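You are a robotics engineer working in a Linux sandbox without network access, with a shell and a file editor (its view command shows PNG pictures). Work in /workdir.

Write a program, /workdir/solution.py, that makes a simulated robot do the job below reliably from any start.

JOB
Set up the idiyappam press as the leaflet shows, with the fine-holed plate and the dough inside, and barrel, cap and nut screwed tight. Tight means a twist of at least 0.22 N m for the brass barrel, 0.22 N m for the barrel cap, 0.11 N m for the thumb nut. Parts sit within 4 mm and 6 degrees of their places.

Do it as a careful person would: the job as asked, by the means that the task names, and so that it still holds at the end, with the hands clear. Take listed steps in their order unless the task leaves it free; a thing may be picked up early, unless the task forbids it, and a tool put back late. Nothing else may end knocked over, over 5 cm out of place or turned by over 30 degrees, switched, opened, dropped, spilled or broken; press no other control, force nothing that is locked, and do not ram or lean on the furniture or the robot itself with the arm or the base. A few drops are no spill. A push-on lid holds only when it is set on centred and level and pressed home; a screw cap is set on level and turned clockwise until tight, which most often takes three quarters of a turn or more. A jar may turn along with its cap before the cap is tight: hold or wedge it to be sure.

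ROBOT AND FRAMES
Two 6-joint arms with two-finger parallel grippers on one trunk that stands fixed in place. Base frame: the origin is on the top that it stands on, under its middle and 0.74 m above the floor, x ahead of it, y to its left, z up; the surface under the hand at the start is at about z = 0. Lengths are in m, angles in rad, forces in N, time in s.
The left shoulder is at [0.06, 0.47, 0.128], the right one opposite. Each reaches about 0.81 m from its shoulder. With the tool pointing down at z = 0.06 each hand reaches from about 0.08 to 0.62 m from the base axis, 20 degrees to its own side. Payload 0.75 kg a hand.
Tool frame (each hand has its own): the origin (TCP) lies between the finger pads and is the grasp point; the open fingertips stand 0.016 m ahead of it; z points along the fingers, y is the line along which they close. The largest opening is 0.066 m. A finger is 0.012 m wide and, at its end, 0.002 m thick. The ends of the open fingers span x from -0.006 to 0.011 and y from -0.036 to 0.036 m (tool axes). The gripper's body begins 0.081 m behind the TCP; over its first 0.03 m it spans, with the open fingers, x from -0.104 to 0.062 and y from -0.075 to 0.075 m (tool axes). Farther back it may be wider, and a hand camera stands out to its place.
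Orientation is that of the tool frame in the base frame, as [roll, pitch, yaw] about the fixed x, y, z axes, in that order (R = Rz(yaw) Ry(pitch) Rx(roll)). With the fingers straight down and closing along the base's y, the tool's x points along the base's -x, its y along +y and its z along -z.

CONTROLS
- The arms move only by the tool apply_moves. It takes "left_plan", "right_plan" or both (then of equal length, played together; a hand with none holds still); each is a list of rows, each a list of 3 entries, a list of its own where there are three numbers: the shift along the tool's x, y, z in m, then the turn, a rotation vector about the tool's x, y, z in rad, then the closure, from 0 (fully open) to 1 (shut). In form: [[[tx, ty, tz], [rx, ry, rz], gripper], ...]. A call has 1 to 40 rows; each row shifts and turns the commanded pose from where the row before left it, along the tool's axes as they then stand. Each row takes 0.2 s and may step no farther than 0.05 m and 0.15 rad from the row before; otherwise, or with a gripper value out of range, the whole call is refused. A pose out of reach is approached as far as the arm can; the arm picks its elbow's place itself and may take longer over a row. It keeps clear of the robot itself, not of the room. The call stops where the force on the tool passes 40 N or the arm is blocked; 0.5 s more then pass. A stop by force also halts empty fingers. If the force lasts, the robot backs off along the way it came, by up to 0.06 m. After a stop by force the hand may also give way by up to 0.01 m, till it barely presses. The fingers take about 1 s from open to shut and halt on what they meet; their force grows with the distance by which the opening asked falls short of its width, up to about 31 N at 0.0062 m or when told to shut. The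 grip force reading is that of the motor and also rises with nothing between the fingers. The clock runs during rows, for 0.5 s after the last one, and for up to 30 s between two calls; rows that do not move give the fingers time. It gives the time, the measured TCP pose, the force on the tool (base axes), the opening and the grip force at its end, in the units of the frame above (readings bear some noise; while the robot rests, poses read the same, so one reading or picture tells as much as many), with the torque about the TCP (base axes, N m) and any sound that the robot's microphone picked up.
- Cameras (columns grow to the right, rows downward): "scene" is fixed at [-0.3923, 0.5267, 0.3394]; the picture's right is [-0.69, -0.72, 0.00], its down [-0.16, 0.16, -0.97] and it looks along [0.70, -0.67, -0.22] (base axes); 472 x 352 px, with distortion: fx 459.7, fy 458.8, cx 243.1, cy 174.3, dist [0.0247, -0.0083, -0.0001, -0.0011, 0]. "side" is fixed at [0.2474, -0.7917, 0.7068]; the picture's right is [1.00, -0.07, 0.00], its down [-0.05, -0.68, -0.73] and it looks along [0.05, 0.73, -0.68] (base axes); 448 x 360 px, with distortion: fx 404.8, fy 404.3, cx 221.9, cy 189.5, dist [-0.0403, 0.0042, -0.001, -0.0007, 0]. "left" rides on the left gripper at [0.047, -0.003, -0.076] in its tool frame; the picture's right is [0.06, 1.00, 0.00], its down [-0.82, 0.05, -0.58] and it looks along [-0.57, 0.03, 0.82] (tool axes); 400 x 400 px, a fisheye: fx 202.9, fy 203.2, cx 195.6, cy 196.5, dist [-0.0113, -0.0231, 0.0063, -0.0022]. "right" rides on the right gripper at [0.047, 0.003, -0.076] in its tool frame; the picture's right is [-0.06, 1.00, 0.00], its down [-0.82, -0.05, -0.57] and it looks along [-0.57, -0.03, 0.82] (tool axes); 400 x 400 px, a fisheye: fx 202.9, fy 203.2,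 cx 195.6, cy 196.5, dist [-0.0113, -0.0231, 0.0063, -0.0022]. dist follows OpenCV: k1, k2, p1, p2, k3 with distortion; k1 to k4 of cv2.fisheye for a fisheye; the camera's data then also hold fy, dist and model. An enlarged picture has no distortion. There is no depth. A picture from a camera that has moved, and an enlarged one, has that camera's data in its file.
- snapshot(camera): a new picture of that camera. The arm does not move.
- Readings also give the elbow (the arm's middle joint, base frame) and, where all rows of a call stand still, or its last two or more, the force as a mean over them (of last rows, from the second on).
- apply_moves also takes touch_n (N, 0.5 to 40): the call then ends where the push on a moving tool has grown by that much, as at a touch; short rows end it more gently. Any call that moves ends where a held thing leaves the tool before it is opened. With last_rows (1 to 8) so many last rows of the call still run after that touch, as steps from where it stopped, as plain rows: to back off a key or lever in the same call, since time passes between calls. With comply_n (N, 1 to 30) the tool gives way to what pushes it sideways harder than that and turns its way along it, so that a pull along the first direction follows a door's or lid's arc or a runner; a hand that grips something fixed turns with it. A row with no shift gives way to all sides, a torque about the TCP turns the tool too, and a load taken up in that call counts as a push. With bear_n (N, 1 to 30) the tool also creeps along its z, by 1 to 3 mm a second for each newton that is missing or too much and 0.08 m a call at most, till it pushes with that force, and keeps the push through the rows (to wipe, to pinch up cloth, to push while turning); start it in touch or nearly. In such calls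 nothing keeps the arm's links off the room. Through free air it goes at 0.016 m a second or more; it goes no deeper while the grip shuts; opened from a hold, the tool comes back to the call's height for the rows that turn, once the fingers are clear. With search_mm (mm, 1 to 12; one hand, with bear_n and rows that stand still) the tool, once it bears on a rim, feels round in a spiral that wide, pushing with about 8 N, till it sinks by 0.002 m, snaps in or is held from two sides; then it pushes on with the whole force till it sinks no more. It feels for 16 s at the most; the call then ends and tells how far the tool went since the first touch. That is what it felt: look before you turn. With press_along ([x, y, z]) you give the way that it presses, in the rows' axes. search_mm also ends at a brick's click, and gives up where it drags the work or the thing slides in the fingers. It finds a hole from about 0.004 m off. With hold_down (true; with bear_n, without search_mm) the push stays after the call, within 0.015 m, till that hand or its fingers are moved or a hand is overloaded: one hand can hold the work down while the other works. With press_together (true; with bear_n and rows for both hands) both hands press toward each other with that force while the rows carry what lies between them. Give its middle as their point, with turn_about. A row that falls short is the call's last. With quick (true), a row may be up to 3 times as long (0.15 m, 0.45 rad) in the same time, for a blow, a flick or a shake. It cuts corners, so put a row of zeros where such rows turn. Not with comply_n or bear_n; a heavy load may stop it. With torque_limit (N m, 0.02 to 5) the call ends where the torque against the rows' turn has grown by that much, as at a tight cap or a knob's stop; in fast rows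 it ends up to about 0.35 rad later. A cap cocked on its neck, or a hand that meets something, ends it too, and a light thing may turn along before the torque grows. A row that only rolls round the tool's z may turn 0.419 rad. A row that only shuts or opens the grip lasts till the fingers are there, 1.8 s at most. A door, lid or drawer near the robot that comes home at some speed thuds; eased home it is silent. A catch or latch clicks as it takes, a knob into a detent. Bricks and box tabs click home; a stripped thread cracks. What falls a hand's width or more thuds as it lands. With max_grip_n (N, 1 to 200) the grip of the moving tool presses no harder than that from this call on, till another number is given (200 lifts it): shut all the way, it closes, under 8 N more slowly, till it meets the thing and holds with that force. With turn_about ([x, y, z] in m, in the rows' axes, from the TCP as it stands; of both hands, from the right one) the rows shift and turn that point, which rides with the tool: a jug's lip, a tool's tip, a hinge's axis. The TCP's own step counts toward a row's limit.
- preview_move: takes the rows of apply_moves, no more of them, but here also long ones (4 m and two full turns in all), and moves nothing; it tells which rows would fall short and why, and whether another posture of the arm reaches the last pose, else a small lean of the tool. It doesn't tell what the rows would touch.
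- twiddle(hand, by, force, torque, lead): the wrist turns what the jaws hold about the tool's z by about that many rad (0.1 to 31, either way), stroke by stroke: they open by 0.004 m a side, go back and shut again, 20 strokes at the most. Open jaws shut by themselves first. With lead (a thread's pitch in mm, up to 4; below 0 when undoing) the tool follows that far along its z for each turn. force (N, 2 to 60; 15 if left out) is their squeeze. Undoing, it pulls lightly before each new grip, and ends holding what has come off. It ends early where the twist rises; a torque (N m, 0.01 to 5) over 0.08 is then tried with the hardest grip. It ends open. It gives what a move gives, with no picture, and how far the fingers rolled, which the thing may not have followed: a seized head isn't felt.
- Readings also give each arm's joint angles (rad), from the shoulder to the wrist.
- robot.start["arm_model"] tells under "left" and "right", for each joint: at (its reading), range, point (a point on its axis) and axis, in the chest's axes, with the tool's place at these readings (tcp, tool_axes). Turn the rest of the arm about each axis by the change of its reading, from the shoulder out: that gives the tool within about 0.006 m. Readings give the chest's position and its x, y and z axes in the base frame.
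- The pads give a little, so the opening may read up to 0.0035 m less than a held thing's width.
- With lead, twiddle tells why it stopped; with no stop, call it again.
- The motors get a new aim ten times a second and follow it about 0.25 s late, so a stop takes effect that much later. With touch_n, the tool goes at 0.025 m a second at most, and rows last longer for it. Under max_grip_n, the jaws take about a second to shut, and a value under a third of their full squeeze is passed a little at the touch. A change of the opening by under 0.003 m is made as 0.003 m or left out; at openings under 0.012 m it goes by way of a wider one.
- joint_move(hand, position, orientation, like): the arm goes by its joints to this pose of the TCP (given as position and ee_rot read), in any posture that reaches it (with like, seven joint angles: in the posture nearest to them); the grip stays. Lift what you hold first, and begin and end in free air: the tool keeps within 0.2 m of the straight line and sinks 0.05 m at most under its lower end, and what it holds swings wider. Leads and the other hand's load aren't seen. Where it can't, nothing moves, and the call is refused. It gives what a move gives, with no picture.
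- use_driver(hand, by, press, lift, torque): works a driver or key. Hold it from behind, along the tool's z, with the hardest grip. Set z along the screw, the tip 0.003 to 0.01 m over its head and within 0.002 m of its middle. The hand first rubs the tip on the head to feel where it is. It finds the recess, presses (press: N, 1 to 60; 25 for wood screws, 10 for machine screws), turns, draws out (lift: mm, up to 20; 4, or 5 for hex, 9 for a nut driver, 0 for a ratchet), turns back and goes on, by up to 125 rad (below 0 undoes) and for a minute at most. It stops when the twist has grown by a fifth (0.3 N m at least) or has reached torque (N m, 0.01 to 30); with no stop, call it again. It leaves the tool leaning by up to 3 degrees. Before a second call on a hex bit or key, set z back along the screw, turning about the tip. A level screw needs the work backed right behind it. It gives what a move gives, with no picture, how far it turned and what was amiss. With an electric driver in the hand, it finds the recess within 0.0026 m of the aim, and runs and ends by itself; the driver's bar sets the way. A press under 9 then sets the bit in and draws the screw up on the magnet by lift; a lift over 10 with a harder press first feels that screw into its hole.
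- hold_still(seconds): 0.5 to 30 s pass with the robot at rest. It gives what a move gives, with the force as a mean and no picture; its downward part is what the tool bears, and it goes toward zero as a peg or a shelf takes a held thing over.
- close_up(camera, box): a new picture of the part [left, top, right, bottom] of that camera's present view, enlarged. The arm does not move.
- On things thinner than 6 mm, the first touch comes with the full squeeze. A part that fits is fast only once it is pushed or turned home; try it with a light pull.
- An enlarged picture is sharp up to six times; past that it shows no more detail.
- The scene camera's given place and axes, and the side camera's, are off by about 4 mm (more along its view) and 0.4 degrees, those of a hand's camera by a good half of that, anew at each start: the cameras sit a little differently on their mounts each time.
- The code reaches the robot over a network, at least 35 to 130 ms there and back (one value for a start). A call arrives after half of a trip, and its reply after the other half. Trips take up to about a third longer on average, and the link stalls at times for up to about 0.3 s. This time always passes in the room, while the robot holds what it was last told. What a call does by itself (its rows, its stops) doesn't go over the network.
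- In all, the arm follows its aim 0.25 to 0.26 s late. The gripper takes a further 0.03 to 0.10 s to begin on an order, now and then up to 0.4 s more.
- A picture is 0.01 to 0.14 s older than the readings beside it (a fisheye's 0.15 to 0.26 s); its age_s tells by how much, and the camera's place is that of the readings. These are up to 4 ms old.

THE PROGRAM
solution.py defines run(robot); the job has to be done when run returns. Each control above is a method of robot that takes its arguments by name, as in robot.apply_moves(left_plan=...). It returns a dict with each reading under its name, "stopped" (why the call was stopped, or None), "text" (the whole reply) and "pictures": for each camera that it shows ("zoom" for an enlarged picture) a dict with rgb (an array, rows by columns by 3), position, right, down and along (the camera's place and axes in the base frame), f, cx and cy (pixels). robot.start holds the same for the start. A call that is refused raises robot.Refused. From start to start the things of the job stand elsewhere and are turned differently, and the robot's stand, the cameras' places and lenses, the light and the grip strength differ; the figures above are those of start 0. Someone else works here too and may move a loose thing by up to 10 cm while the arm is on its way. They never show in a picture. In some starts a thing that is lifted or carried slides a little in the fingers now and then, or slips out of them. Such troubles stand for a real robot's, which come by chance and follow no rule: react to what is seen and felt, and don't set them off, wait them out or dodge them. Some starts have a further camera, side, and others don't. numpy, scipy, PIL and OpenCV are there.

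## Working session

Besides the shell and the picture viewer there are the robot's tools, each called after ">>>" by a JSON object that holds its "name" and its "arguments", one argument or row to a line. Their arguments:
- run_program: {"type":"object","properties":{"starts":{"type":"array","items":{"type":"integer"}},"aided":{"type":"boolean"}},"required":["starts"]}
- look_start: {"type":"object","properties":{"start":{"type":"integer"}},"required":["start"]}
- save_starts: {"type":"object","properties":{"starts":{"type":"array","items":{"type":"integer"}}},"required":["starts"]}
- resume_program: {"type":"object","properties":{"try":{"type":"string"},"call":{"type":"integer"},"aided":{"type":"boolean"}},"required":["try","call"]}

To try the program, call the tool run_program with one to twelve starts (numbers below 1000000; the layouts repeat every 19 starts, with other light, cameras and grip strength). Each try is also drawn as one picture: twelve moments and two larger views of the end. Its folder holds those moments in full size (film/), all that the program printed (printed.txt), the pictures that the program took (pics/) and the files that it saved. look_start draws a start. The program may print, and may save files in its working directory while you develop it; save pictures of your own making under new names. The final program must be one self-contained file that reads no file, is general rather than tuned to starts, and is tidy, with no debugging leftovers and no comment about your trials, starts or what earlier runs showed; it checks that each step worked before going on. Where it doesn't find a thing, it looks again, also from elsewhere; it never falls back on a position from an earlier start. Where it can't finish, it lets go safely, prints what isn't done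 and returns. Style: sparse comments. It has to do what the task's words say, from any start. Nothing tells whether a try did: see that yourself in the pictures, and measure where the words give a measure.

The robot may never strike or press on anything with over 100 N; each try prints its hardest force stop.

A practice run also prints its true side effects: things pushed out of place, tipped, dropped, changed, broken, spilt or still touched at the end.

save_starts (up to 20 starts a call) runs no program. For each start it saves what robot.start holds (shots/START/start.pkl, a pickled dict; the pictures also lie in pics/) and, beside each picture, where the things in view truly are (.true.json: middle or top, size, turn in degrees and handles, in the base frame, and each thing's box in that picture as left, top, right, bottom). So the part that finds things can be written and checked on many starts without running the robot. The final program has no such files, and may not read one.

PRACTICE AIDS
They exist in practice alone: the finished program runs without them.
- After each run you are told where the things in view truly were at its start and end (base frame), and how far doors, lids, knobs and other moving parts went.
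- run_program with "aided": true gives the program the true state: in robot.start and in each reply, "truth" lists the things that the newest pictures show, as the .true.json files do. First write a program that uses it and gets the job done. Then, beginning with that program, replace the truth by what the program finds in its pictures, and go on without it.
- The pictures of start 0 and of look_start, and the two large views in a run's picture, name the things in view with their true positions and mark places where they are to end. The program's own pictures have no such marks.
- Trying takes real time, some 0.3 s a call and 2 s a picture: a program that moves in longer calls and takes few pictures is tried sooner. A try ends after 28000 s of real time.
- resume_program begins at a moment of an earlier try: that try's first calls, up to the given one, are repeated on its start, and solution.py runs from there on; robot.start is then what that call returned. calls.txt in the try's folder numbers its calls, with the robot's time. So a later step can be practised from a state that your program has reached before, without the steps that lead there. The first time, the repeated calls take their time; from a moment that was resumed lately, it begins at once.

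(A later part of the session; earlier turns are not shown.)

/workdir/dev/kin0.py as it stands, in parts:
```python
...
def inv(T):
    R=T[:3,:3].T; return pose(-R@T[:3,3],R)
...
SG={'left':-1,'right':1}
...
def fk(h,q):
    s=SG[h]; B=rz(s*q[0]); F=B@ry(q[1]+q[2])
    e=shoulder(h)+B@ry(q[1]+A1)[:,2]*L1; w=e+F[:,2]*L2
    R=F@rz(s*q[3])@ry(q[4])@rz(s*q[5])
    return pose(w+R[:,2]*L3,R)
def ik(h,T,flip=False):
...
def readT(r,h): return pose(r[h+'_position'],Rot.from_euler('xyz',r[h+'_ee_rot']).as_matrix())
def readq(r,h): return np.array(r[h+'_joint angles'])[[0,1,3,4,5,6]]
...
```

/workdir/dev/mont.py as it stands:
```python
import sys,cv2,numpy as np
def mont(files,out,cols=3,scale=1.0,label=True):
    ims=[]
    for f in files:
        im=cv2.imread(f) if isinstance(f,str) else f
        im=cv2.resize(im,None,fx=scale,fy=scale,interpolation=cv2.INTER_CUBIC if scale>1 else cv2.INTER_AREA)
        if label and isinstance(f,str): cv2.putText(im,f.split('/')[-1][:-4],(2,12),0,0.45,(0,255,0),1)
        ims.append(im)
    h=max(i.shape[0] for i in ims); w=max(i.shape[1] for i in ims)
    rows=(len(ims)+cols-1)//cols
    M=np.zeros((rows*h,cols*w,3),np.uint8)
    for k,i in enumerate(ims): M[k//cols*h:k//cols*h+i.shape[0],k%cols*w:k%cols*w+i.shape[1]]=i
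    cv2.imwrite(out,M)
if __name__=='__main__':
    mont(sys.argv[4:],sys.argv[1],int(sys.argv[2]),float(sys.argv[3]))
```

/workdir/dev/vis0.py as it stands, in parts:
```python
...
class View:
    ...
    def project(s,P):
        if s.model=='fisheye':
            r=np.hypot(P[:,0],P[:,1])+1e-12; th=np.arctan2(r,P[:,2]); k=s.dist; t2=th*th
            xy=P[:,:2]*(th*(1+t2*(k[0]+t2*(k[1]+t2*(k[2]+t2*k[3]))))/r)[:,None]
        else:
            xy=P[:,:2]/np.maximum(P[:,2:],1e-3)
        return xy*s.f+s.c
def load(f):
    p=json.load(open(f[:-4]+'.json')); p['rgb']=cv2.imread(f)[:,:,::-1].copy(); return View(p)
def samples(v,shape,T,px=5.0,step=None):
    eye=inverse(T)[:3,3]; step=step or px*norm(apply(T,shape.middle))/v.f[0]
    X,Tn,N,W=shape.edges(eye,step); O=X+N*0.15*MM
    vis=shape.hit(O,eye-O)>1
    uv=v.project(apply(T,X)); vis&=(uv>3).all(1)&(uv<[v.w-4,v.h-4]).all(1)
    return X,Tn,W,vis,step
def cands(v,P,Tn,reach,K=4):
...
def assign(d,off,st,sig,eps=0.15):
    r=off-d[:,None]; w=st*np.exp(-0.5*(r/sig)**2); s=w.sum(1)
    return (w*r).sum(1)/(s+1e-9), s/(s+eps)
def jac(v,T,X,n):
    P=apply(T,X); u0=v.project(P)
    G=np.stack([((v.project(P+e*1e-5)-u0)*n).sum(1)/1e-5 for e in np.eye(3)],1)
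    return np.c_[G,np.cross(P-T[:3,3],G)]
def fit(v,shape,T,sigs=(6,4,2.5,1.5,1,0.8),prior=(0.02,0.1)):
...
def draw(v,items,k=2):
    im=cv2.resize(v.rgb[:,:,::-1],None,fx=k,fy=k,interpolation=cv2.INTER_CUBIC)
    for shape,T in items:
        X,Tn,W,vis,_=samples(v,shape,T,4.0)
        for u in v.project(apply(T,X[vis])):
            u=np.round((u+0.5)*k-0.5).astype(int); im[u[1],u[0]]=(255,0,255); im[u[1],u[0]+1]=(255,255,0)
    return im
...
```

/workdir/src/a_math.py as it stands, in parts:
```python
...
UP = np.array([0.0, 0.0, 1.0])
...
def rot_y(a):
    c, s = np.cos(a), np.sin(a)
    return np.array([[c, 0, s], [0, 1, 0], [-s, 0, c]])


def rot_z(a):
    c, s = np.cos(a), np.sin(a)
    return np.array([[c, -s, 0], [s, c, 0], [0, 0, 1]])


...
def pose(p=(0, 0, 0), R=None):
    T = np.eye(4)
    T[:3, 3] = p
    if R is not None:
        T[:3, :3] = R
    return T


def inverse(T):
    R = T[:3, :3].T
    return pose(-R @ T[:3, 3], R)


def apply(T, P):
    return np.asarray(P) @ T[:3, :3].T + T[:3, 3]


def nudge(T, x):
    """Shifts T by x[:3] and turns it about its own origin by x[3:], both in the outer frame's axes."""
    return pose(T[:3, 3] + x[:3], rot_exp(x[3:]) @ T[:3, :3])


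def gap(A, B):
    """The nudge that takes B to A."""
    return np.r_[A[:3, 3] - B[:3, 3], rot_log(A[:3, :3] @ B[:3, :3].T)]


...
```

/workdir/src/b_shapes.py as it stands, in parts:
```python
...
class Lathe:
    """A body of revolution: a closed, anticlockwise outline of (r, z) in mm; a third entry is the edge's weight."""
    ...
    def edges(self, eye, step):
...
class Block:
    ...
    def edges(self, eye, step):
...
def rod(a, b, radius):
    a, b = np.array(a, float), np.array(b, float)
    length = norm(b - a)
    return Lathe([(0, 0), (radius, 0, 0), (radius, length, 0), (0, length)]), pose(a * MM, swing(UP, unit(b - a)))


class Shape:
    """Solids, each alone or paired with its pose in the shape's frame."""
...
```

View /tmp/m.png

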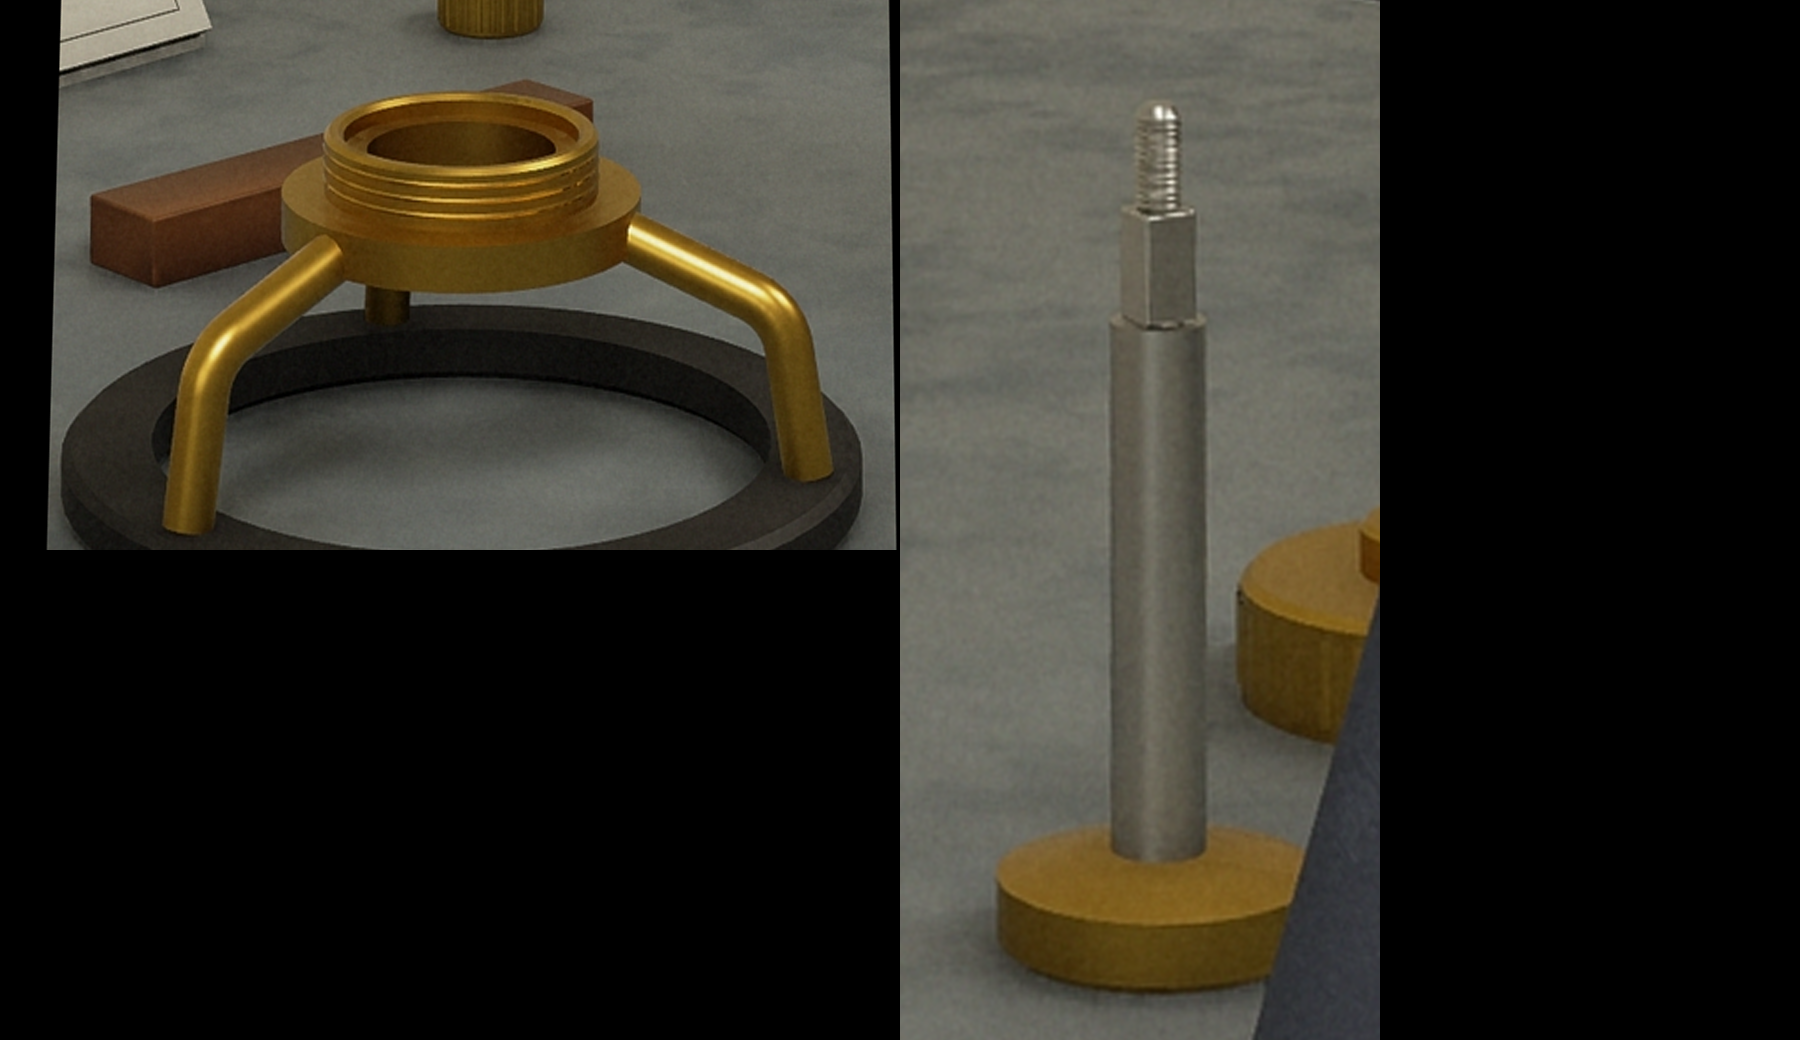

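```bash
cd /workdir; cat > dev/t4.py <<'E'
exec(open('/workdir/dev/vis0.py').read())
import time
def stand(d):
    legs=[]
    for k in range(3):
        R=rot_z(k*2*np.pi/3+d['leg0'])
        legs+=[rod(R@[d['l1r'],0,d['l1z']],R@[d['l2r'],0,d['l2z']],d['lr']),rod(R@[d['l3r'],0,d['l3z']],R@[d['l4r'],0,11],d['lr'])]
    return Shape(Lathe([(d['ri'],0),(80,0),(80,d['h1'],0.5),(d['r2'],d['h2'],0.5),(d['ri'],d['h2'])]),
       Lathe([(d['hole'],d['f0']),(d['fr'],d['f0']),(d['fr'],d['f1']),(d['nr'],d['f1'],0.3),(d['nr'],d['n1'],0.3),(d['nr2'],72,0.3),(d['rr'],72,0.5),(d['rr2'],d['rz'],0.5),(d['hole'],d['rz'])]),*legs)
D=dict(leg0=0,l1r=37,l1z=54,l2r=62,l2z=42,l3r=68,l3z=34,l4r=71,lr=5,ri=62,h1=8,r2=78,h2=10,hole=19,f0=51,fr=36,f1=60,nr=27.5,n1=71,nr2=26.5,rr=24,rr2=23.5,rz=68)
if __name__=='__main__':
    import glob
    S=stand(D); ims=[]
    for f in sorted(glob.glob('/workdir/runs/005_start0/pics/*zoom.png'))[0::5][:6]:
        v=load(f); T0=inverse(v.T)@pose([0.288,-0.08,0],rot_z(np.radians(-119)))
        ims.append(draw(v,[(S,T0)],1))
        t=time.time(); T,q,H=fit(v,S,T0,(16,10,6,4,2.5,1.5,1,0.8)); print(q,time.time()-t)
        ims.append(draw(v,[(S,T)],1))
    mont(ims,'/tmp/m.png',4,1)
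E
python3 dev/t4.py
```

```text
0.7438779686884449 0.14887762069702148
0.6719275985321749 0.20649194717407227
0.727520364507913 0.20590686798095703
0.7234459186288758 0.10657572746276855
0.6713473051870428 0.0925588607788086
0.7398494400042082 0.11353397369384766
```

View /tmp/m.png

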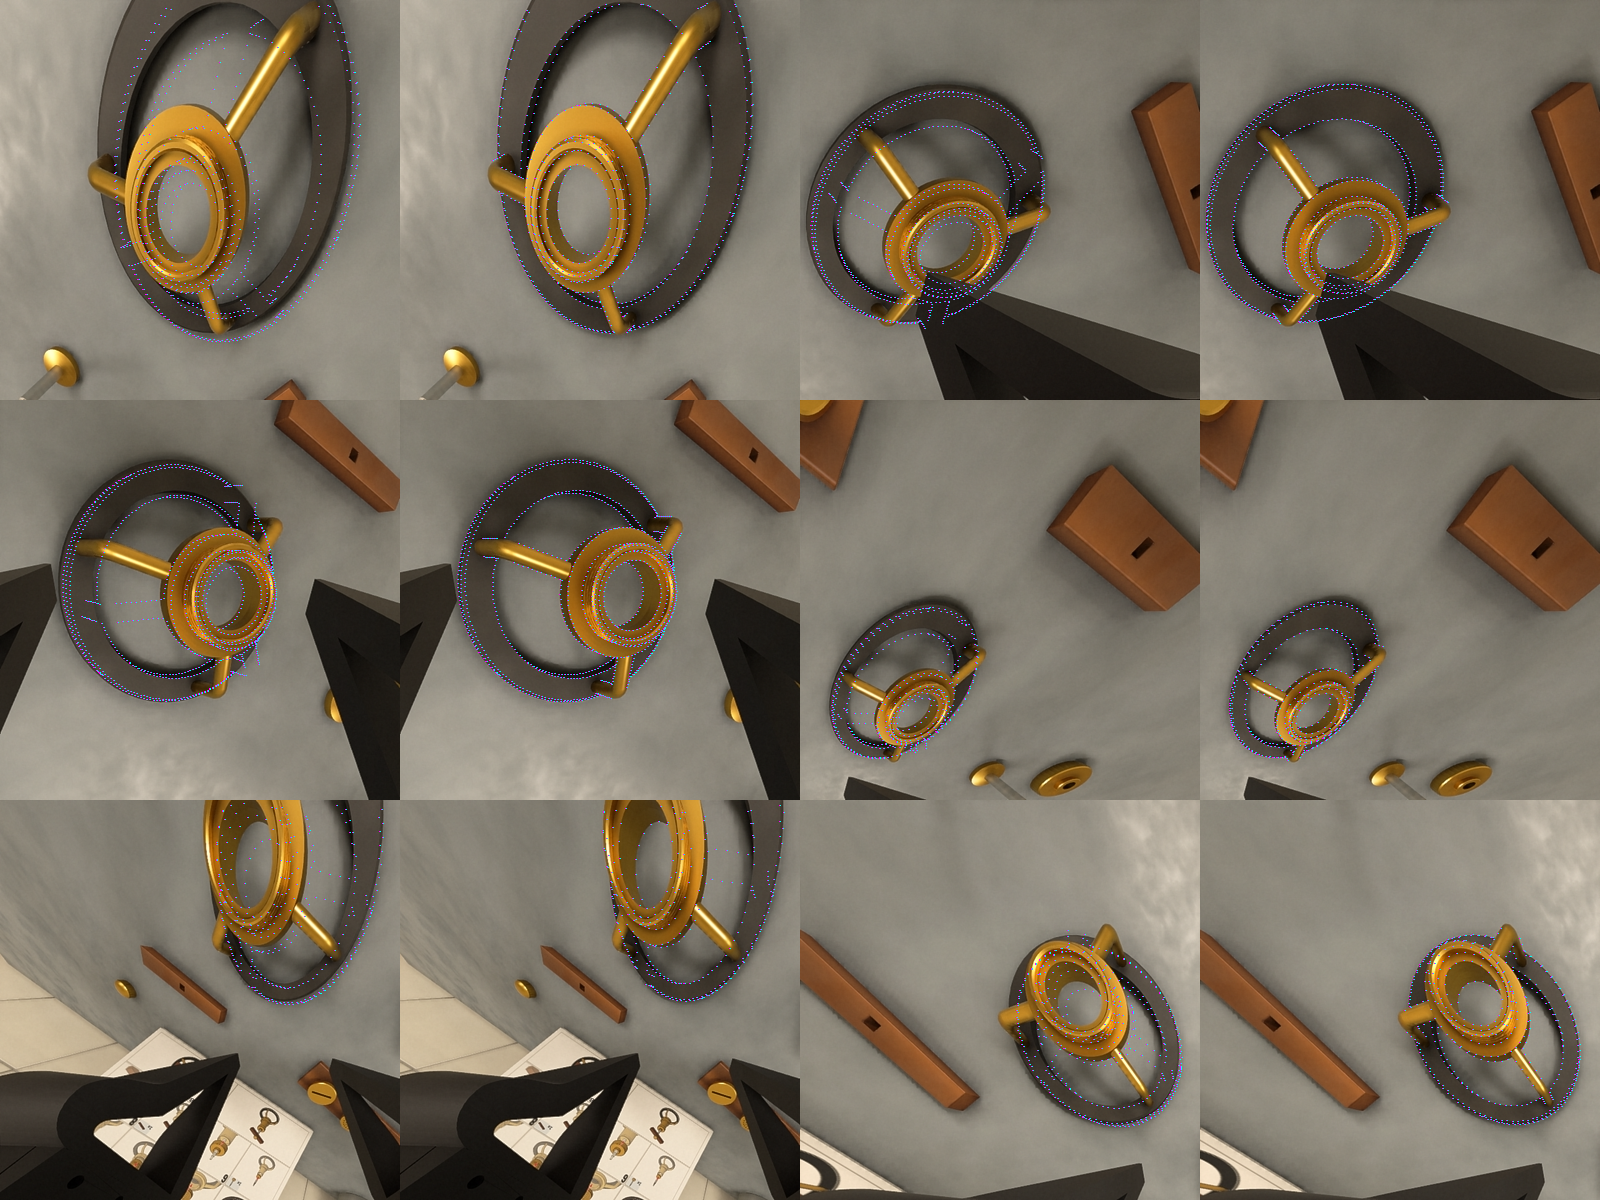

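```bash
cd /workdir; cat >> dev/vis0.py <<'E'
def fit_dims(make,D,free,obs,sigs=(2,1.5,1,0.8,0.8,0.7),prior=2.0,occl=None):
    """obs: list of [view,T]; refines poses and dims"""
    D=dict(D); D0=dict(D)
    for sig in sigs:
        S=make(D); Sd=[make(dict(D,**{k:D[k]+1e-3})) for k in free]; rec=[]
        for o in obs:
            v,T=o[:2]; X,Tn,W,vis,step=samples(v,S,T,4.0); eye=inverse(T)[:3,3]
            dX=[s.edges(eye,step)[0] for s in Sd]
            if any(len(x)!=len(X) for x in dX) or vis.sum()<10: continue
            dX=np.stack([(x-X)[vis]/1e-3 for x in dX],2); X,Tn,W=X[vis],Tn[vis],W[vis]
            rec.append((o,X,dX,W)+cands(v,apply(T,X),Tn@T[:3,:3].T,int(2.5*sig+2)))
        x=np.zeros(len(free))
        for it in range(6):
            A=np.eye(len(free))/prior**2; b=A@(np.array([D0[k]-D[k] for k in free])-x); back=[]
            for o,X,dX,W,uv,n,off,st in rec:
                v,T=o[:2]; Y=X+dX@x
                d=((v.project(apply(T,Y))-uv)*n).sum(1); r,w=assign(d,off,st,sig); J=jac(v,T,Y,n); w=w*W/sig**2
                K=np.einsum('ni,nik->nk',J[:,:3]@T[:3,:3],dX)
                Hi=np.linalg.inv(J.T@(J*w[:,None])+np.diag([1e4]*3+[1e2]*3)); B=J.T@(K*w[:,None]); g=J.T@(w*r)
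                A+=K.T@(K*w[:,None])-B.T@Hi@B; b+=K.T@(w*r)-B.T@Hi@g; back.append((Hi,B,g))
            dx=np.linalg.solve(A,b); x+=dx
            for (o,*_),(Hi,B,g) in zip(rec,back): o[1]=nudge(o[1],Hi@(g-B@dx))
        for k,e in zip(free,x): D[k]+=e
    sd=np.sqrt(np.diag(np.linalg.inv(A)))
    print(len(rec),'views',', '.join(f'{k}={D[k]:.2f}({s:.2f})' for k,s in zip(free,sd)))
    return D
E
cat > dev/t5.py <<'E'
__name__='x'; exec(open('/workdir/dev/t4.py').read())
import kin0
D['leg0']=np.pi/2; S=stand(D); obs=[]
for run,c,yaw in(('005_start0',[0.288,-0.08,0],-119),('005_start8',[0.276,0.011,0],-102)):
    L=pickle.load(open(f'/workdir/runs/{run}/log.pkl','rb')); W=pose(c,rot_z(np.radians(yaw)))
    for i,(n,k,r) in enumerate(L):
        if n=='apply_moves': last=r; lastk=k
        if n=='close_up':
            v=load(f'/workdir/runs/{run}/pics/'+r['pictures']['zoom']['file']); T0=inverse(v.T)@W
            T,q,H=fit(v,S,T0,(16,10,6,4,2.5,1.5,1,0.8))
            if q>0.55: obs.append([v,T,run,k['camera'],last,W,i])
print(len(obs))
D=fit_dims(stand,D,[k for k in D if k not in('leg0','l1r')],obs)
S=stand(D); out=[]
for v,T,run,h,r,W,i in obs:
    T,q,H=fit(v,S,T,(1.5,1,0.8,0.7)); C=W@inverse(T); Tr=kin0.readT(r,h); M=inverse(Tr)@v.T; Tt=C@inverse(M); e=gap(Tt,Tr)
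    sd=np.sqrt(np.diag(np.linalg.inv(H)))
    print(run[-1],h[0],i,f'{q:.2f}',np.round(e[:3]*1e3,1),np.round(np.degrees(e[3:]),1),np.round(np.degrees(sd[3:]).max(),2),kin0.readq(r,h))
    out.append(dict(run=run,h=h,C=C,M=M,Tr=Tr,r=r,T=T,H=H,W=W,i=i,q=q))
pickle.dump((D,out),open('/workdir/dev/cal005.pkl','wb'))
E
python3 dev/t5.py
```

```text
108
106 views l1z=51.30(0.05), l2r=61.75(1.87), l2z=42.07(0.70), l3r=67.17(0.32), l3z=33.96(1.97), l4r=70.87(0.03), lr=4.62(0.01), ri=61.97(0.01), h1=6.88(0.04), r2=79.92(0.01), h2=8.40(0.03), hole=18.93(0.01), f0=49.44(0.03), fr=36.10(0.01), f1=58.11(0.02), nr=27.51(0.01), n1=68.81(0.04), nr2=25.45(0.02), rr=24.92(0.01), rr2=25.33(0.02), rz=66.09(0.03)
0 l 5 0.72 [ 3.4 -4.2 -5.7] [ 0.2 -1.7 -1.7] 0.05 [0.951 0.66  0.562 0.337 1.48  0.145]
0 l 8 0.75 [-1.3 -2.2 -7. ] [-0.2 -0.9 -2.2] 0.12 [ 1.241  0.606  0.887 -0.009  1.663 -1.684]
0 l 14 0.77 [ 0.8  1.2 -6.6] [ 0.6 -1.1 -2.3] 0.18 [ 1.178  0.803  0.513 -0.005  1.82   2.169]
0 l 17 0.76 [-1.9 -3.9 -6.3] [ 0.3 -1.4 -2. ] 0.11 [ 1.323  0.543  0.799 -0.19   1.482 -1.632]
0 l 20 0.68 [ 0.4 -3.5 -6.7] [-0.1 -0.9 -2.1] 0.06 [ 1.197  0.496  0.759 -0.01   1.897 -1.101]
0 l 23 0.75 [-3.  -3.  -6.6] [ 0.3 -1.6 -1.5] 0.27 [ 1.337  0.37   1.342 -0.271  1.044 -2.007]
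0 l 26 0.75 [ 1.   2.6 -7. ] [-0.2 -0.8 -2. ] 0.11 [0.988 0.49  1.038 0.175 1.688 2.169]
0 l 29 0.74 [ 3.6 -4.  -5.3] [ 0.3 -1.6 -1.8] 0.08 [1.04  0.616 0.593 0.138 1.555 0.11 ]
0 l 32 0.62 [ 0.9 -3.7 -7. ] [-0.4 -1.  -1.9] 0.08 [ 1.026  0.585  0.639  0.185  2.    -0.862]
0 l 35 0.75 [-0.5 -4.3 -5.5] [ 0.5 -1.2 -2.4] 0.06 [ 1.337  0.279  1.529 -0.532  0.981 -1.103]
0 l 38 0.74 [-0.9 -3.8 -6.4] [-0.4 -0.9 -1.9] 0.12 [ 1.182  0.679  0.581  0.206  1.92  -1.22 ]
0 l 41 0.74 [ 2.9  1.  -6.6] [ 0.4 -1.5 -2.1] 0.17 [0.799 0.344 1.403 0.476 1.271 1.342]
0 l 44 0.57 [ -0.7  41.  -20.7] [-11.9  -0.8  -1.4] 0.21 [1.056 0.506 0.915 0.204 1.784 2.538]
0 l 47 0.75 [ 2.6  1.6 -5.2] [ 0.5 -0.7 -2. ] 0.11 [ 1.147  0.642  0.534 -0.194  2.033  1.705]
0 l 50 0.70 [-0.7 -2.8 -6.9] [-0.5 -0.7 -2. ] 0.15 [ 1.056  0.459  0.929  0.197  1.838 -1.719]
0 l 53 0.75 [ 3.7 -0.8 -5.1] [ 0.6 -1.8 -2.2] 0.11 [ 1.3    0.101  1.553 -0.197  1.012  1.189]
0 l 56 0.74 [ 2.   2.6 -7.7] [-0.2 -1.  -2.2] 0.09 [0.993 0.483 1.087 0.187 1.653 1.754]
0 l 59 0.66 [ 4.1 -2.8 -4.1] [ 0.8 -1.3 -2.3] 0.08 [ 1.337  0.222  1.344 -0.377  1.405  0.473]
0 l 62 0.74 [-1.5  1.4 -7. ] [-0.4 -1.  -2. ] 0.13 [1.018 0.452 1.152 0.37  1.513 3.054]
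0 l 65 0.78 [ 3.5  0.7 -6.3] [ 0.6 -1.2 -2.2] 0.14 [ 1.019  0.377  1.395 -0.068  1.019  1.639]
0 l 68 0.72 [-1.1 -2.6 -5.9] [-0.3 -1.  -1.8] 0.17 [ 0.906  0.415  1.293  0.374  1.457 -2.103]
0 l 71 0.72 [ 5.  -1.9 -5.4] [ 0.4 -0.9 -2. ] 0.11 [ 1.045  0.892  0.258 -0.187  1.909  0.199]
0 l 74 0.75 [-0.4  2.3 -7.5] [-0.4 -0.9 -1.9] 0.15 [0.953 0.574 1.061 0.372 1.534 2.363]
0 l 77 0.69 [-0.1  0.2 -7.9] [ 0.3 -0.8 -2.3] 0.17 [ 1.054  0.099  1.473 -0.157  1.218  3.054]
0 l 80 0.74 [ 1.8  2.8 -9. ] [-0.5 -0.9 -2. ] 0.13 [0.852 0.408 1.189 0.391 1.648 1.812]
0 l 83 0.73 [ 5.3 -0.2 -5.6] [ 0.6 -1.4 -2.2] 0.2 [0.904 0.145 1.471 0.141 1.199 1.052]
0 l 86 0.62 [ 1.7 -3.2 -7.2] [-0.5 -1.3 -1.9] 0.07 [ 0.967  0.534  0.908  0.408  1.747 -0.405]
0 l 89 0.72 [ 2.  -3.8 -5.5] [-0.2 -1.9 -1.2] 0.26 [ 0.834  0.452  1.23   0.703  1.211 -0.808]
0 l 92 0.71 [-0.9 -2.9 -6.4] [-0.6 -1.  -1.9] 0.1 [ 1.045  0.435  1.037  0.408  1.709 -1.637]
0 r 96 0.77 [-0.2  4.3 -5.8] [-0.4 -1.7  2.4] 0.07 [ 1.141 -0.063  1.826 -0.047  1.11   0.44 ]
0 r 99 0.74 [ 1.3  4.  -6.2] [-0.1 -0.8  2.4] 0.1 [ 0.991  0.384  1.121 -0.005  1.635 -2.108]
0 r 102 0.71 [-0.6  2.2 -7.4] [ 0.8 -1.5  1.8] 0.1 [0.555 0.178 1.4   0.457 1.719 0.545]
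0 r 105 0.72 [-0.6  3.  -6.6] [ 0.3 -1.   2.5] 0.14 [ 0.99  -0.099  1.778 -0.002  1.471 -2.41 ]
0 r 108 0.77 [-0.2  4.5 -5.3] [-0.8 -1.1  2.6] 0.06 [ 1.34  -0.031  1.749 -0.372  1.319  0.56 ]
0 r 111 0.78 [-0.2  4.9 -5.8] [-0.9 -1.1  2.7] 0.06 [ 1.34  -0.031  1.749 -0.372  1.319  0.553]
0 r 114 0.73 [ 0.4  5.3 -6.1] [-0.8 -0.4  2.5] 0.06 [ 1.269  0.565  0.778 -0.323  1.922  3.063]
0 r 117 0.53 [ 33.6 -11.9  -3.5] [4.1 7.7 4.8] 0.22 [ 0.867  0.124  1.463 -0.086  1.347  2.316]
0 r 120 0.73 [-1.8  5.8 -4.3] [-1.4 -2.1  2. ] 0.18 [ 1.323 -0.127  1.742 -0.562  1.08  -0.522]
0 r 123 0.61 [ 1.7  3.  -5.7] [-0.5 -1.1  2.7] 0.11 [ 0.902  0.14   1.501 -0.098  1.278 -0.74 ]
0 r 126 0.70 [-1.7  5.4 -5.6] [-1.2 -0.7  2.6] 0.08 [ 1.337 -0.056  1.618 -0.52   1.517  0.218]
0 r 129 0.74 [-0.6  3.6 -6. ] [-0.2 -1.3  2.4] 0.09 [ 0.983  0.012  1.449 -0.024  1.573  0.927]
0 r 132 0.77 [-0.7  4.3 -5.2] [-1.3 -0.5  2.4] 0.09 [ 1.299 -0.099  1.705 -0.532  1.611  0.791]
0 r 135 0.77 [-1.   5.1 -6.5] [ 0.  -1.4  2.4] 0.09 [ 1.244  0.035  1.422 -0.056  1.59  -0.482]
0 r 141 0.73 [ 0.3  3.  -6.1] [-0.1 -1.4  2.4] 0.08 [ 0.997  0.072  1.653 -0.021  1.304 -0.248]
0 r 144 0.75 [-0.   4.7 -5.5] [-1.3 -0.9  2.6] 0.09 [ 1.34   0.173  1.442 -0.524  1.511  0.054]
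0 r 147 0.76 [-2.1  3.3 -7. ] [ 0.3 -1.6  2.2] 0.14 [ 1.014 -0.171  1.866  0.091  1.41   2.635]
0 r 150 0.69 [-2.2  2.2 -6.1] [ 0.3 -2.2  1.4] 0.14 [ 0.377 -0.007  1.925  0.639  1.442 -2.176]
0 r 156 0.75 [ 0.6  4.6 -5.5] [-1.  -1.2  2.8] 0.13 [ 1.183  0.452  1.152 -0.276  1.426  0.59 ]
0 r 159 0.71 [-0.5  0.9 -6.9] [ 0.3 -1.1  2.3] 0.2 [ 0.642 -0.003  1.552  0.105  1.59   1.707]
0 r 162 0.75 [-1.2  5.5 -4.7] [-0.7 -2.3  2. ] 0.09 [ 1.189 -0.471  2.11  -0.15   0.965 -0.735]
0 r 165 0.70 [ 1.3  1.9 -6.7] [ 0.1 -0.8  2.5] 0.17 [0.756 0.45  1.189 0.106 1.482 2.487]
0 r 168 0.75 [ 0.9  1.9 -5.1] [-0.8 -1.8  2.1] 0.13 [ 0.714 -0.014  1.688  0.075  1.     1.255]
0 r 171 0.77 [ 0.   3.4 -6.2] [ 0.1 -1.4  2.4] 0.11 [1.004 0.265 1.382 0.093 1.45  0.737]
0 r 174 0.74 [-0.7  5.2 -4.9] [-1.  -1.9  2.3] 0.06 [ 1.216 -0.173  1.838 -0.33   1.075 -0.815]
0 r 177 0.74 [ 0.1  0.8 -6.6] [ 0.5 -1.3  1.9] 0.26 [0.785 0.26  1.187 0.101 1.669 0.604]
0 r 180 0.73 [-2.2  5.1 -4.5] [-1.4 -1.8  2.4] 0.09 [ 1.274 -0.468  2.285 -0.627  0.908 -1.353]
0 r 183 0.76 [-1.5  4.8 -6.5] [ 0.3 -1.4  2.1] 0.19 [ 1.086 -0.113  1.62   0.079  1.578 -1.66 ]
8 l 5 0.73 [-1.5  5.5  1.1] [ 1.4  0.4 -1.3] 0.09 [ 1.332  0.112  1.63  -0.433  1.269  0.789]
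8 l 8 0.54 [-55.    9.6   1.5] [ -3.3 -11.7   4.7] 0.37 [ 1.321  0.29   1.098 -0.01   1.749 -1.761]
8 l 11 0.72 [ 3.4 10.8  3.1] [-0.8  0.1 -2.2] 0.2 [ 0.915  0.421  1.038  0.552  1.573 -1.136]
8 l 14 0.77 [-0.4  7.3  4.5] [ 0.4  0.8 -2. ] 0.06 [ 1.241  0.36   1.04  -0.007  1.756  0.094]
8 l 17 0.76 [3.4 2.  4.8] [-0.5  0.6 -2.3] 0.08 [0.712 0.398 1.066 0.447 1.709 1.367]
8 l 20 0.73 [3.3 9.7 4.4] [ 0.3  1.1 -1.9] 0.07 [ 1.133  0.386  1.141 -0.003  1.628 -1.171]
8 l 23 0.77 [-0.5  4.2  1.6] [ 1.3 -0.4 -1. ] 0.2 [ 1.276  0.173  1.593 -0.265  0.85   1.326]
8 l 26 0.73 [-0.4  1.8  6.1] [ 0.7  0.6 -1.9] 0.34 [ 1.018  0.679  0.735 -0.002  1.721  1.073]
8 l 29 0.76 [4.7 1.3 4. ] [ 0.8  0.6 -2.1] 0.25 [1.138 0.288 1.321 0.058 1.422 2.478]
8 l 32 0.57 [37.7 49.3  8. ] [-12.    8.7  -2.6] 0.37 [1.011 0.335 1.121 0.002 1.682 2.464]
8 l 41 0.76 [0.8 8.6 4.2] [ 0.6  0.9 -1.8] 0.11 [ 1.26   0.426  1.045 -0.094  1.663 -0.36 ]
8 l 44 0.73 [5.7 8.7 3.9] [ 0.4  0.9 -1.8] 0.27 [ 1.225  0.424  0.915 -0.009  1.806 -1.682]
8 l 47 0.76 [ 4.7 -0.3  4.6] [ 1.   1.1 -1.9] 0.07 [ 1.299  0.579  0.831 -0.047  1.869  2.412]
8 l 50 0.76 [3.6 9.  4.9] [ 0.4  0.9 -1.6] 0.17 [ 1.299  0.515  0.946 -0.014  1.702 -0.906]
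8 l 53 0.58 [-23.6  35.2   9. ] [-6.8 -7.6 -2.7] 0.32 [ 1.339  0.506  0.972 -0.129  1.651 -1.272]
8 l 56 0.71 [3.  9.7 1.3] [-0.3  0.4 -2. ] 0.1 [ 1.162 -0.143  2.124  0.356  0.916 -1.408]
8 l 59 0.76 [7.4 2.2 4.8] [ 0.6  0.9 -2.3] 0.14 [1.279 0.428 1.131 0.145 1.578 3.056]
8 l 65 0.73 [0.9 2.6 3.2] [ 1.2 -0.1 -1.5] 0.07 [ 1.335  0.129  1.611 -0.162  1.025  1.758]
8 l 68 0.76 [5.6 3.2 2.8] [-0.4 -0.  -2.2] 0.13 [ 1.161 -0.126  1.981  0.463  1.052  2.576]
8 l 71 0.63 [-2.   7.6  0.4] [-0.3 -0.3 -1.9] 0.06 [ 0.986 -0.354  2.3    0.621  0.747 -0.768]
8 l 77 0.62 [2.9 6.4 1.5] [-1.5 -0.7 -1.4] 0.05 [ 0.998 -0.058  2.468  1.691  0.703 -2.688]
8 l 80 0.75 [5.9 2.3 3.9] [-0.4  0.4 -2.2] 0.09 [ 1.019 -0.124  2.094  0.518  1.016  2.3  ]
8 l 83 0.71 [-1.4  6.7  2.8] [ 0.8  0.5 -1.7] 0.08 [ 1.339  0.305  1.389 -0.145  1.358  0.34 ]
8 l 89 0.61 [-0.6  3.9  2. ] [ 0.9 -0.5 -1.2] 0.13 [ 1.34  -0.183  2.176  0.087  0.466  1.063]
8 l 92 0.74 [6.5 4.6 1.9] [-0.3  0.  -2.1] 0.1 [ 1.133 -0.079  2.018  0.403  0.902  2.939]
8 r 96 0.67 [ 0.6 -0.1 -1.9] [-0.1  0.5  1.5] 0.2 [ 0.892  0.213  1.426  0.621  1.346 -1.452]
8 r 99 0.68 [ 0.1 -2.2 -2.7] [-0.8  1.1  0.7] 0.24 [ 1.131  0.396  1.14   0.     1.607 -2.162]
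8 r 102 0.73 [ 4.3 -3.4 -4.1] [-1.5  0.7  0.7] 0.06 [ 1.34   0.133  1.461 -0.237  1.379  0.485]
8 r 105 0.73 [ 4.1 -3.7 -4.3] [-1.5  0.7  0.7] 0.06 [ 1.34   0.133  1.463 -0.237  1.379  0.485]
8 r 108 0.73 [ 4.3 -3.8 -4.4] [-1.5  0.7  0.7] 0.06 [ 1.34   0.133  1.463 -0.241  1.379  0.494]
8 r 111 0.73 [ 4.1 -3.8 -4.4] [-1.5  0.7  0.6] 0.06 [ 1.34   0.133  1.463 -0.241  1.379  0.492]
8 r 114 0.73 [ 4.3 -3.8 -4.4] [-1.5  0.7  0.7] 0.06 [ 1.34   0.133  1.463 -0.243  1.379  0.49 ]
8 r 117 0.70 [ 5.4 -3.8 -5.1] [-1.7  0.3  0.5] 0.09 [ 1.342 -0.101  1.836 -0.257  0.876  0.862]
8 r 120 0.68 [ 5.4 -2.  -5.2] [-1.5  0.2  0.3] 0.08 [ 1.3   -0.644  2.391 -0.236  0.649 -0.105]
8 r 123 0.69 [ 4.4 -2.2 -4.9] [-1.6  0.7  0.6] 0.08 [ 1.162 -0.284  1.997 -0.12   0.852  0.117]
8 r 126 0.73 [ 3.7 -4.3 -4.4] [-1.4  0.8  0.4] 0.07 [ 1.271  0.023  1.429 -0.354  1.428  0.621]
8 r 129 0.71 [ 2.2 -5.3 -6.6] [-1.2  0.4  0.7] 0.09 [ 1.339 -0.244  1.864 -0.286  1.148  2.421]
8 r 132 0.70 [ 1.9 -5.6 -6.3] [-1.1  0.4  0.7] 0.09 [ 1.339 -0.246  1.864 -0.286  1.148  2.421]
8 r 135 0.72 [-1.2 -4.1 -8. ] [-0.6  0.2  0.4] 0.32 [ 1.272 -0.265  1.862 -0.052  1.136  3.058]
8 r 138 0.72 [-2.  -3.8 -8.4] [-0.6  0.1  0.3] 0.33 [ 1.272 -0.267  1.852 -0.056  1.157  3.058]
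8 r 141 0.71 [-1.9 -4.2 -8.1] [-0.6 -0.   0.4] 0.33 [ 1.265 -0.267  1.85  -0.051  1.157  3.06 ]
8 r 144 0.71 [ 1.7 -3.4 -7.5] [-0.8  0.8  0.2] 0.1 [ 1.335 -0.592  2.204 -0.218  0.906  2.67 ]
8 r 147 0.70 [-2.3 -4.2 -7.5] [-0.3  0.2  0.7] 0.25 [ 1.175 -0.206  1.827  0.232  1.169  2.391]
8 r 150 0.70 [ 1.6 -3.9 -6.5] [-0.9  0.6  1.2] 0.07 [ 1.155 -0.487  1.983  0.159  1.206  1.328]
8 r 153 0.73 [-2.  -2.8 -5. ] [-0.2  0.6  1.2] 0.12 [ 0.962 -0.086  1.688  0.304  1.244  2.817]
8 r 156 0.73 [-2.3 -2.6 -5. ] [-0.   0.8  1.1] 0.09 [ 1.002 -0.042  1.564  0.192  1.391  3.054]
8 r 165 0.73 [-2.6 -3.4 -2.4] [0.8 0.3 1.5] 0.12 [ 0.822 -0.318  1.983  0.829  1.379  2.592]
8 r 168 0.71 [ 1.6  0.2 -3.4] [0.3 0.7 1.7] 0.09 [ 0.621 -0.29   2.243  0.862  0.85   0.012]
8 r 171 0.56 [-0.9 -2.  -3.1] [0.6 0.7 1.5] 0.07 [0.86  0.075 1.806 0.874 1.201 1.272]
8 r 177 0.71 [ 0.4  0.1 -1.1] [0.4 0.4 1.4] 0.11 [ 0.913  0.07   1.726  0.848  1.222 -1.805]
8 r 180 0.70 [ 2.2 -1.4 -4.1] [-1.1  0.7  0.8] 0.09 [ 1.114  0.148  1.405  0.07   1.323 -0.534]
```

```bash
cd /workdir; cat > dev/t6.py <<'E'
exec(open('/workdir/dev/vis0.py').read())
import kin0
from scipy.optimize import least_squares
D,out=pickle.load(open('/workdir/dev/cal005.pkl','rb'))
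def qof(o):
    q=kin0.readq(o['r'],o['h']); q2=[kin0.ik(o['h'],o['Tr'],f) for f in (0,1)]
    return q
def grav(h,q):
    s=kin0.SG[h]; a2=q[1]+0.196; a3=q[1]+q[2]; T=kin0.fk(h,q); rad=np.array([np.cos(s*q[0]),np.sin(s*q[0]),0]); tz=T[:3,2]
    F=rot_z(s*q[0])@rot_y(a3); ax4=F[:,2]*s; ax5=(F@rot_z(s*q[3]))[:,1]
    t=np.cross(tz*0.08*1.0,-UP*9.8)
    g3=0.3*np.sin(a3)*9.8*1.5+t@F[:,1]; g2=g3+0.306*np.sin(a2)*9.8*2.3
    return np.array([0,g2,g3,t@ax4,t@ax5,0])
for run in('005_start0','005_start8'):
  for h in('left','right'):
    O=[o for o in out if o['run']==run and o['h']==h and o['q']>0.64]
    print('==',run,h,len(O))
    for name,mask in(('off+mount','om'),('off+flex+mount','ofm'),('off+flex','of'),('off+flex+mount+base','ofmb'),('mount+base','mb')):
        def res(x,raw=False):
            R=[]
            for o in O:
                q=qof(o); dq=x[:6]*('o' in mask)+x[6:12]*grav(h,q)*('f' in mask)
                T=kin0.fk(h,q+dq)@inverse(kin0.fk(h,q))@o['Tr']; M=nudge(o['M'],x[12:18]*('m' in mask))
                W=nudge(o['W'],np.r_[x[18:20],0,0,0,x[20]]); 
                if 'b' in mask: W=nudge(W,np.r_[0,0,x[21:24],0])
                e=gap(inverse(T@M)@W,o['T'])
                if raw: R.append(np.r_[o['C'][:3,:3]@e[:3]*1e3,np.degrees(o['C'][:3,:3]@e[3:])])
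                else:
                    C=np.linalg.inv(o['H'])*4+np.diag([0.0003**2]*3+[0.002**2]*3); R.append(np.linalg.solve(np.linalg.cholesky(C),e))
            if raw: return np.array(R)
            return np.r_[np.concatenate(R),x/np.r_[[0.05]*6,[0.02]*6,[0.003]*3,[0.01]*3,0.0005,0.0005,0.01,0.01,0.02,0.02]]
        s=least_squares(res,np.zeros(24),loss='soft_l1',x_scale=0.01); x=s.x
        print(name,round(s.cost,1),'rms',np.round(np.sqrt((res(x,True)**2).mean(0)),2),'\n    off',np.round(np.degrees(x[:6]),2),'flex',np.round(np.degrees(x[6:12]),2),'mount',np.round(x[12:15]*1e3,1),np.round(np.degrees(x[15:18]),2),'base',np.round(x[21]*1e3,1),np.round(np.degrees(x[22:24]),2))
    print('given mount',O[0]['M'][:3,3]*1e3)
E
python3 dev/t6.py
```

```text
== 005_start0 left 26
off+mount 38.6 rms [0.47 0.35 0.32 0.16 0.23 0.21] 
    off [ 0.19  0.26  0.17 -0.67 -0.67 -1.72] flex [-0. -0. -0. -0. -0. -0.] mount [-2.6  1.   3.4] [-0.17 -0.03 -0.  ] base 0.0 [0. 0.]
off+flex+mount 36.5 rms [0.45 0.36 0.33 0.16 0.21 0.21] 
    off [ 0.2   0.23  0.63 -0.67 -0.71 -1.71] flex [-0.   -0.01 -0.09  0.09  0.3   0.  ] mount [-2.6  1.   3.9] [-0.17 -0.05 -0.01] base 0.0 [0. 0.]
off+flex 351.6 rms [2.1  2.21 1.23 0.35 0.26 0.26] 
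    off [ 0.36  1.18 -4.59 -0.8  -0.81 -2.5 ] flex [ 0.   -0.02  0.93 -1.08 -1.87 -0.  ] mount [-0. -0.  0.] [-0. -0. -0.] base 0.0 [0. 0.]
off+flex+mount+base 21.5 rms [0.39 0.29 0.25 0.15 0.12 0.2 ] 
    off [ 0.11  0.45  0.4  -0.56 -0.53 -1.63] flex [ 0.   -0.   -0.06 -0.08 -0.08 -0.  ] mount [-2.6  1.3  2.1] [-0.16 -0.06 -0.01] base -0.2 [0.21 0.39]
mount+base 106.8 rms [0.65 0.8  0.92 0.17 0.15 0.23] 
    off [0. 0. 0. 0. 0. 0.] flex [0. 0. 0. 0. 0. 0.] mount [-2.4  2.7  1.3] [-0.22 -0.15  1.36] base 5.5 [-0.09  0.86]
given mount [ 47.8383  -3.2816 -75.5379]
== 005_start0 right 26
off+mount 62.2 rms [0.58 0.34 0.22 0.21 0.32 0.14] 
    off [ 0.31  0.12  0.5  -0.58 -1.15 -2.67] flex [ 0.  0.  0. -0. -0. -0.] mount [-0.1  0.5  2.8] [ 0.18  0.03 -0.19] base 0.0 [0. 0.]
off+flex+mount 58.9 rms [0.61 0.36 0.24 0.22 0.29 0.14] 
    off [ 0.36  0.33 -0.12 -0.61 -1.14 -2.67] flex [ 0.   -0.02  0.11 -0.13 -0.04  0.  ] mount [-0.1  0.5  2.9] [ 0.18  0.03 -0.17] base 0.0 [0. 0.]
off+flex 86.8 rms [0.84 0.37 0.42 0.19 0.32 0.21] 
    off [ 0.37  0.48  0.42 -0.65 -1.43 -2.84] flex [ 0.   -0.01  0.05 -0.74 -0.59  0.  ] mount [0. 0. 0.] [ 0. -0.  0.] base 0.0 [0. 0.]
off+flex+mount+base 31.3 rms [0.48 0.3  0.22 0.16 0.16 0.13] 
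    off [ 0.21  0.56  0.61 -0.5  -0.95 -2.68] flex [-0.   -0.01 -0.09 -0.03  0.01  0.  ] mount [-0.2 -0.2  1.9] [ 0.05  0.03 -0.11] base -0.3 [-0.16  0.53]
mount+base 193.7 rms [1.   1.14 1.44 0.23 0.22 0.29] 
    off [0. 0. 0. 0. 0. 0.] flex [0. 0. 0. 0. 0. 0.] mount [ 0.1 -2.7 -1.4] [ 0.04 -0.19 -2.71] base 6.6 [-0.    0.98]
given mount [ 47.7799   2.2383 -76.1461]
== 005_start8 left 19
off+mount 34.9 rms [0.36 0.28 0.49 0.23 0.19 0.14] 
    off [-0.66 -0.15  0.03  0.44  0.99 -1.98] flex [ 0. -0.  0. -0.  0. -0.] mount [ 3.5 -2.8 -2.9] [-0.07 -0.15  0.17] base 0.0 [0. 0.]
off+flex+mount 30.8 rms [0.35 0.21 0.37 0.24 0.2  0.13] 
    off [-0.68 -0.02  0.19  0.47  1.08 -1.96] flex [ 0.   -0.02 -0.07  0.29  0.29 -0.  ] mount [ 3.3 -2.7 -2.2] [-0.06 -0.11  0.17] base 0.0 [0. 0.]
off+flex 314.9 rms [2.16 2.84 1.53 0.27 0.51 0.16] 
    off [-0.89 -0.51 -1.    0.94  1.43 -1.94] flex [ 0.    0.04  0.15  2.01 -0.73  0.  ] mount [-0.  0.  0.] [ 0.  0. -0.] base 0.0 [0. 0.]
off+flex+mount+base 16.9 rms [0.27 0.15 0.45 0.18 0.14 0.13] 
    off [-0.54  0.01 -0.43  0.27  1.08 -2.09] flex [-0.   -0.02  0.08 -0.18 -0.19  0.  ] mount [ 3.2 -2.9 -4.2] [-0.07 -0.1   0.15] base 1.8 [ 0.22 -0.33]
mount+base 127.5 rms [0.61 0.87 1.8  0.25 0.21 0.33] 
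    off [0. 0. 0. 0. 0. 0.] flex [0. 0. 0. 0. 0. 0.] mount [ 3.5 -1.5  0.4] [-0.2  -0.1   2.21] base -2.7 [-0.39 -0.88]
given mount [ 47.6999  -4.092  -75.7093]
== 005_start8 right 25
off+mount 55.3 rms [0.53 0.52 0.41 0.21 0.23 0.26] 
    off [-0.54 -0.11  0.32  0.53  1.02 -1.1 ] flex [ 0.  0.  0. -0. -0.  0.] mount [-1.6 -1.3  2.4] [0.05 0.25 0.03] base 0.0 [0. 0.]
off+flex+mount 51.1 rms [0.58 0.51 0.41 0.21 0.24 0.25] 
    off [-0.45 -0.02 -0.57  0.48  1.04 -1.02] flex [ 0.    0.01  0.15  0.02  0.22 -0.  ] mount [-1.7 -1.3  2.9] [0.06 0.27 0.04] base 0.0 [0. 0.]
off+flex 169.9 rms [1.28 0.88 0.61 0.37 0.32 0.32] 
    off [-0.76 -0.06  1.55  0.66  0.86 -1.32] flex [-0.   -0.03 -0.15 -0.77 -0.59  0.  ] mount [ 0. -0. -0.] [-0. -0. -0.] base 0.0 [0. 0.]
off+flex+mount+base 43.6 rms [0.5  0.53 0.4  0.14 0.22 0.24] 
    off [-0.49  0.27 -0.53  0.48  1.36 -1.06] flex [-0.   -0.01  0.08 -0.22 -0.16 -0.  ] mount [-1.9 -1.4  0.3] [0.03 0.3  0.04] base 2.3 [-0.2   0.08]
mount+base 307.2 rms [1.91 2.06 2.44 0.37 0.33 0.5 ] 
    off [0. 0. 0. 0. 0. 0.] flex [0. 0. 0. 0. 0. 0.] mount [-2.2 -2.8  6.3] [ 0.2   0.22 -1.32] base 1.3 [ 0.8  -0.93]
given mount [ 47.9087   3.4381 -77.0238]
```

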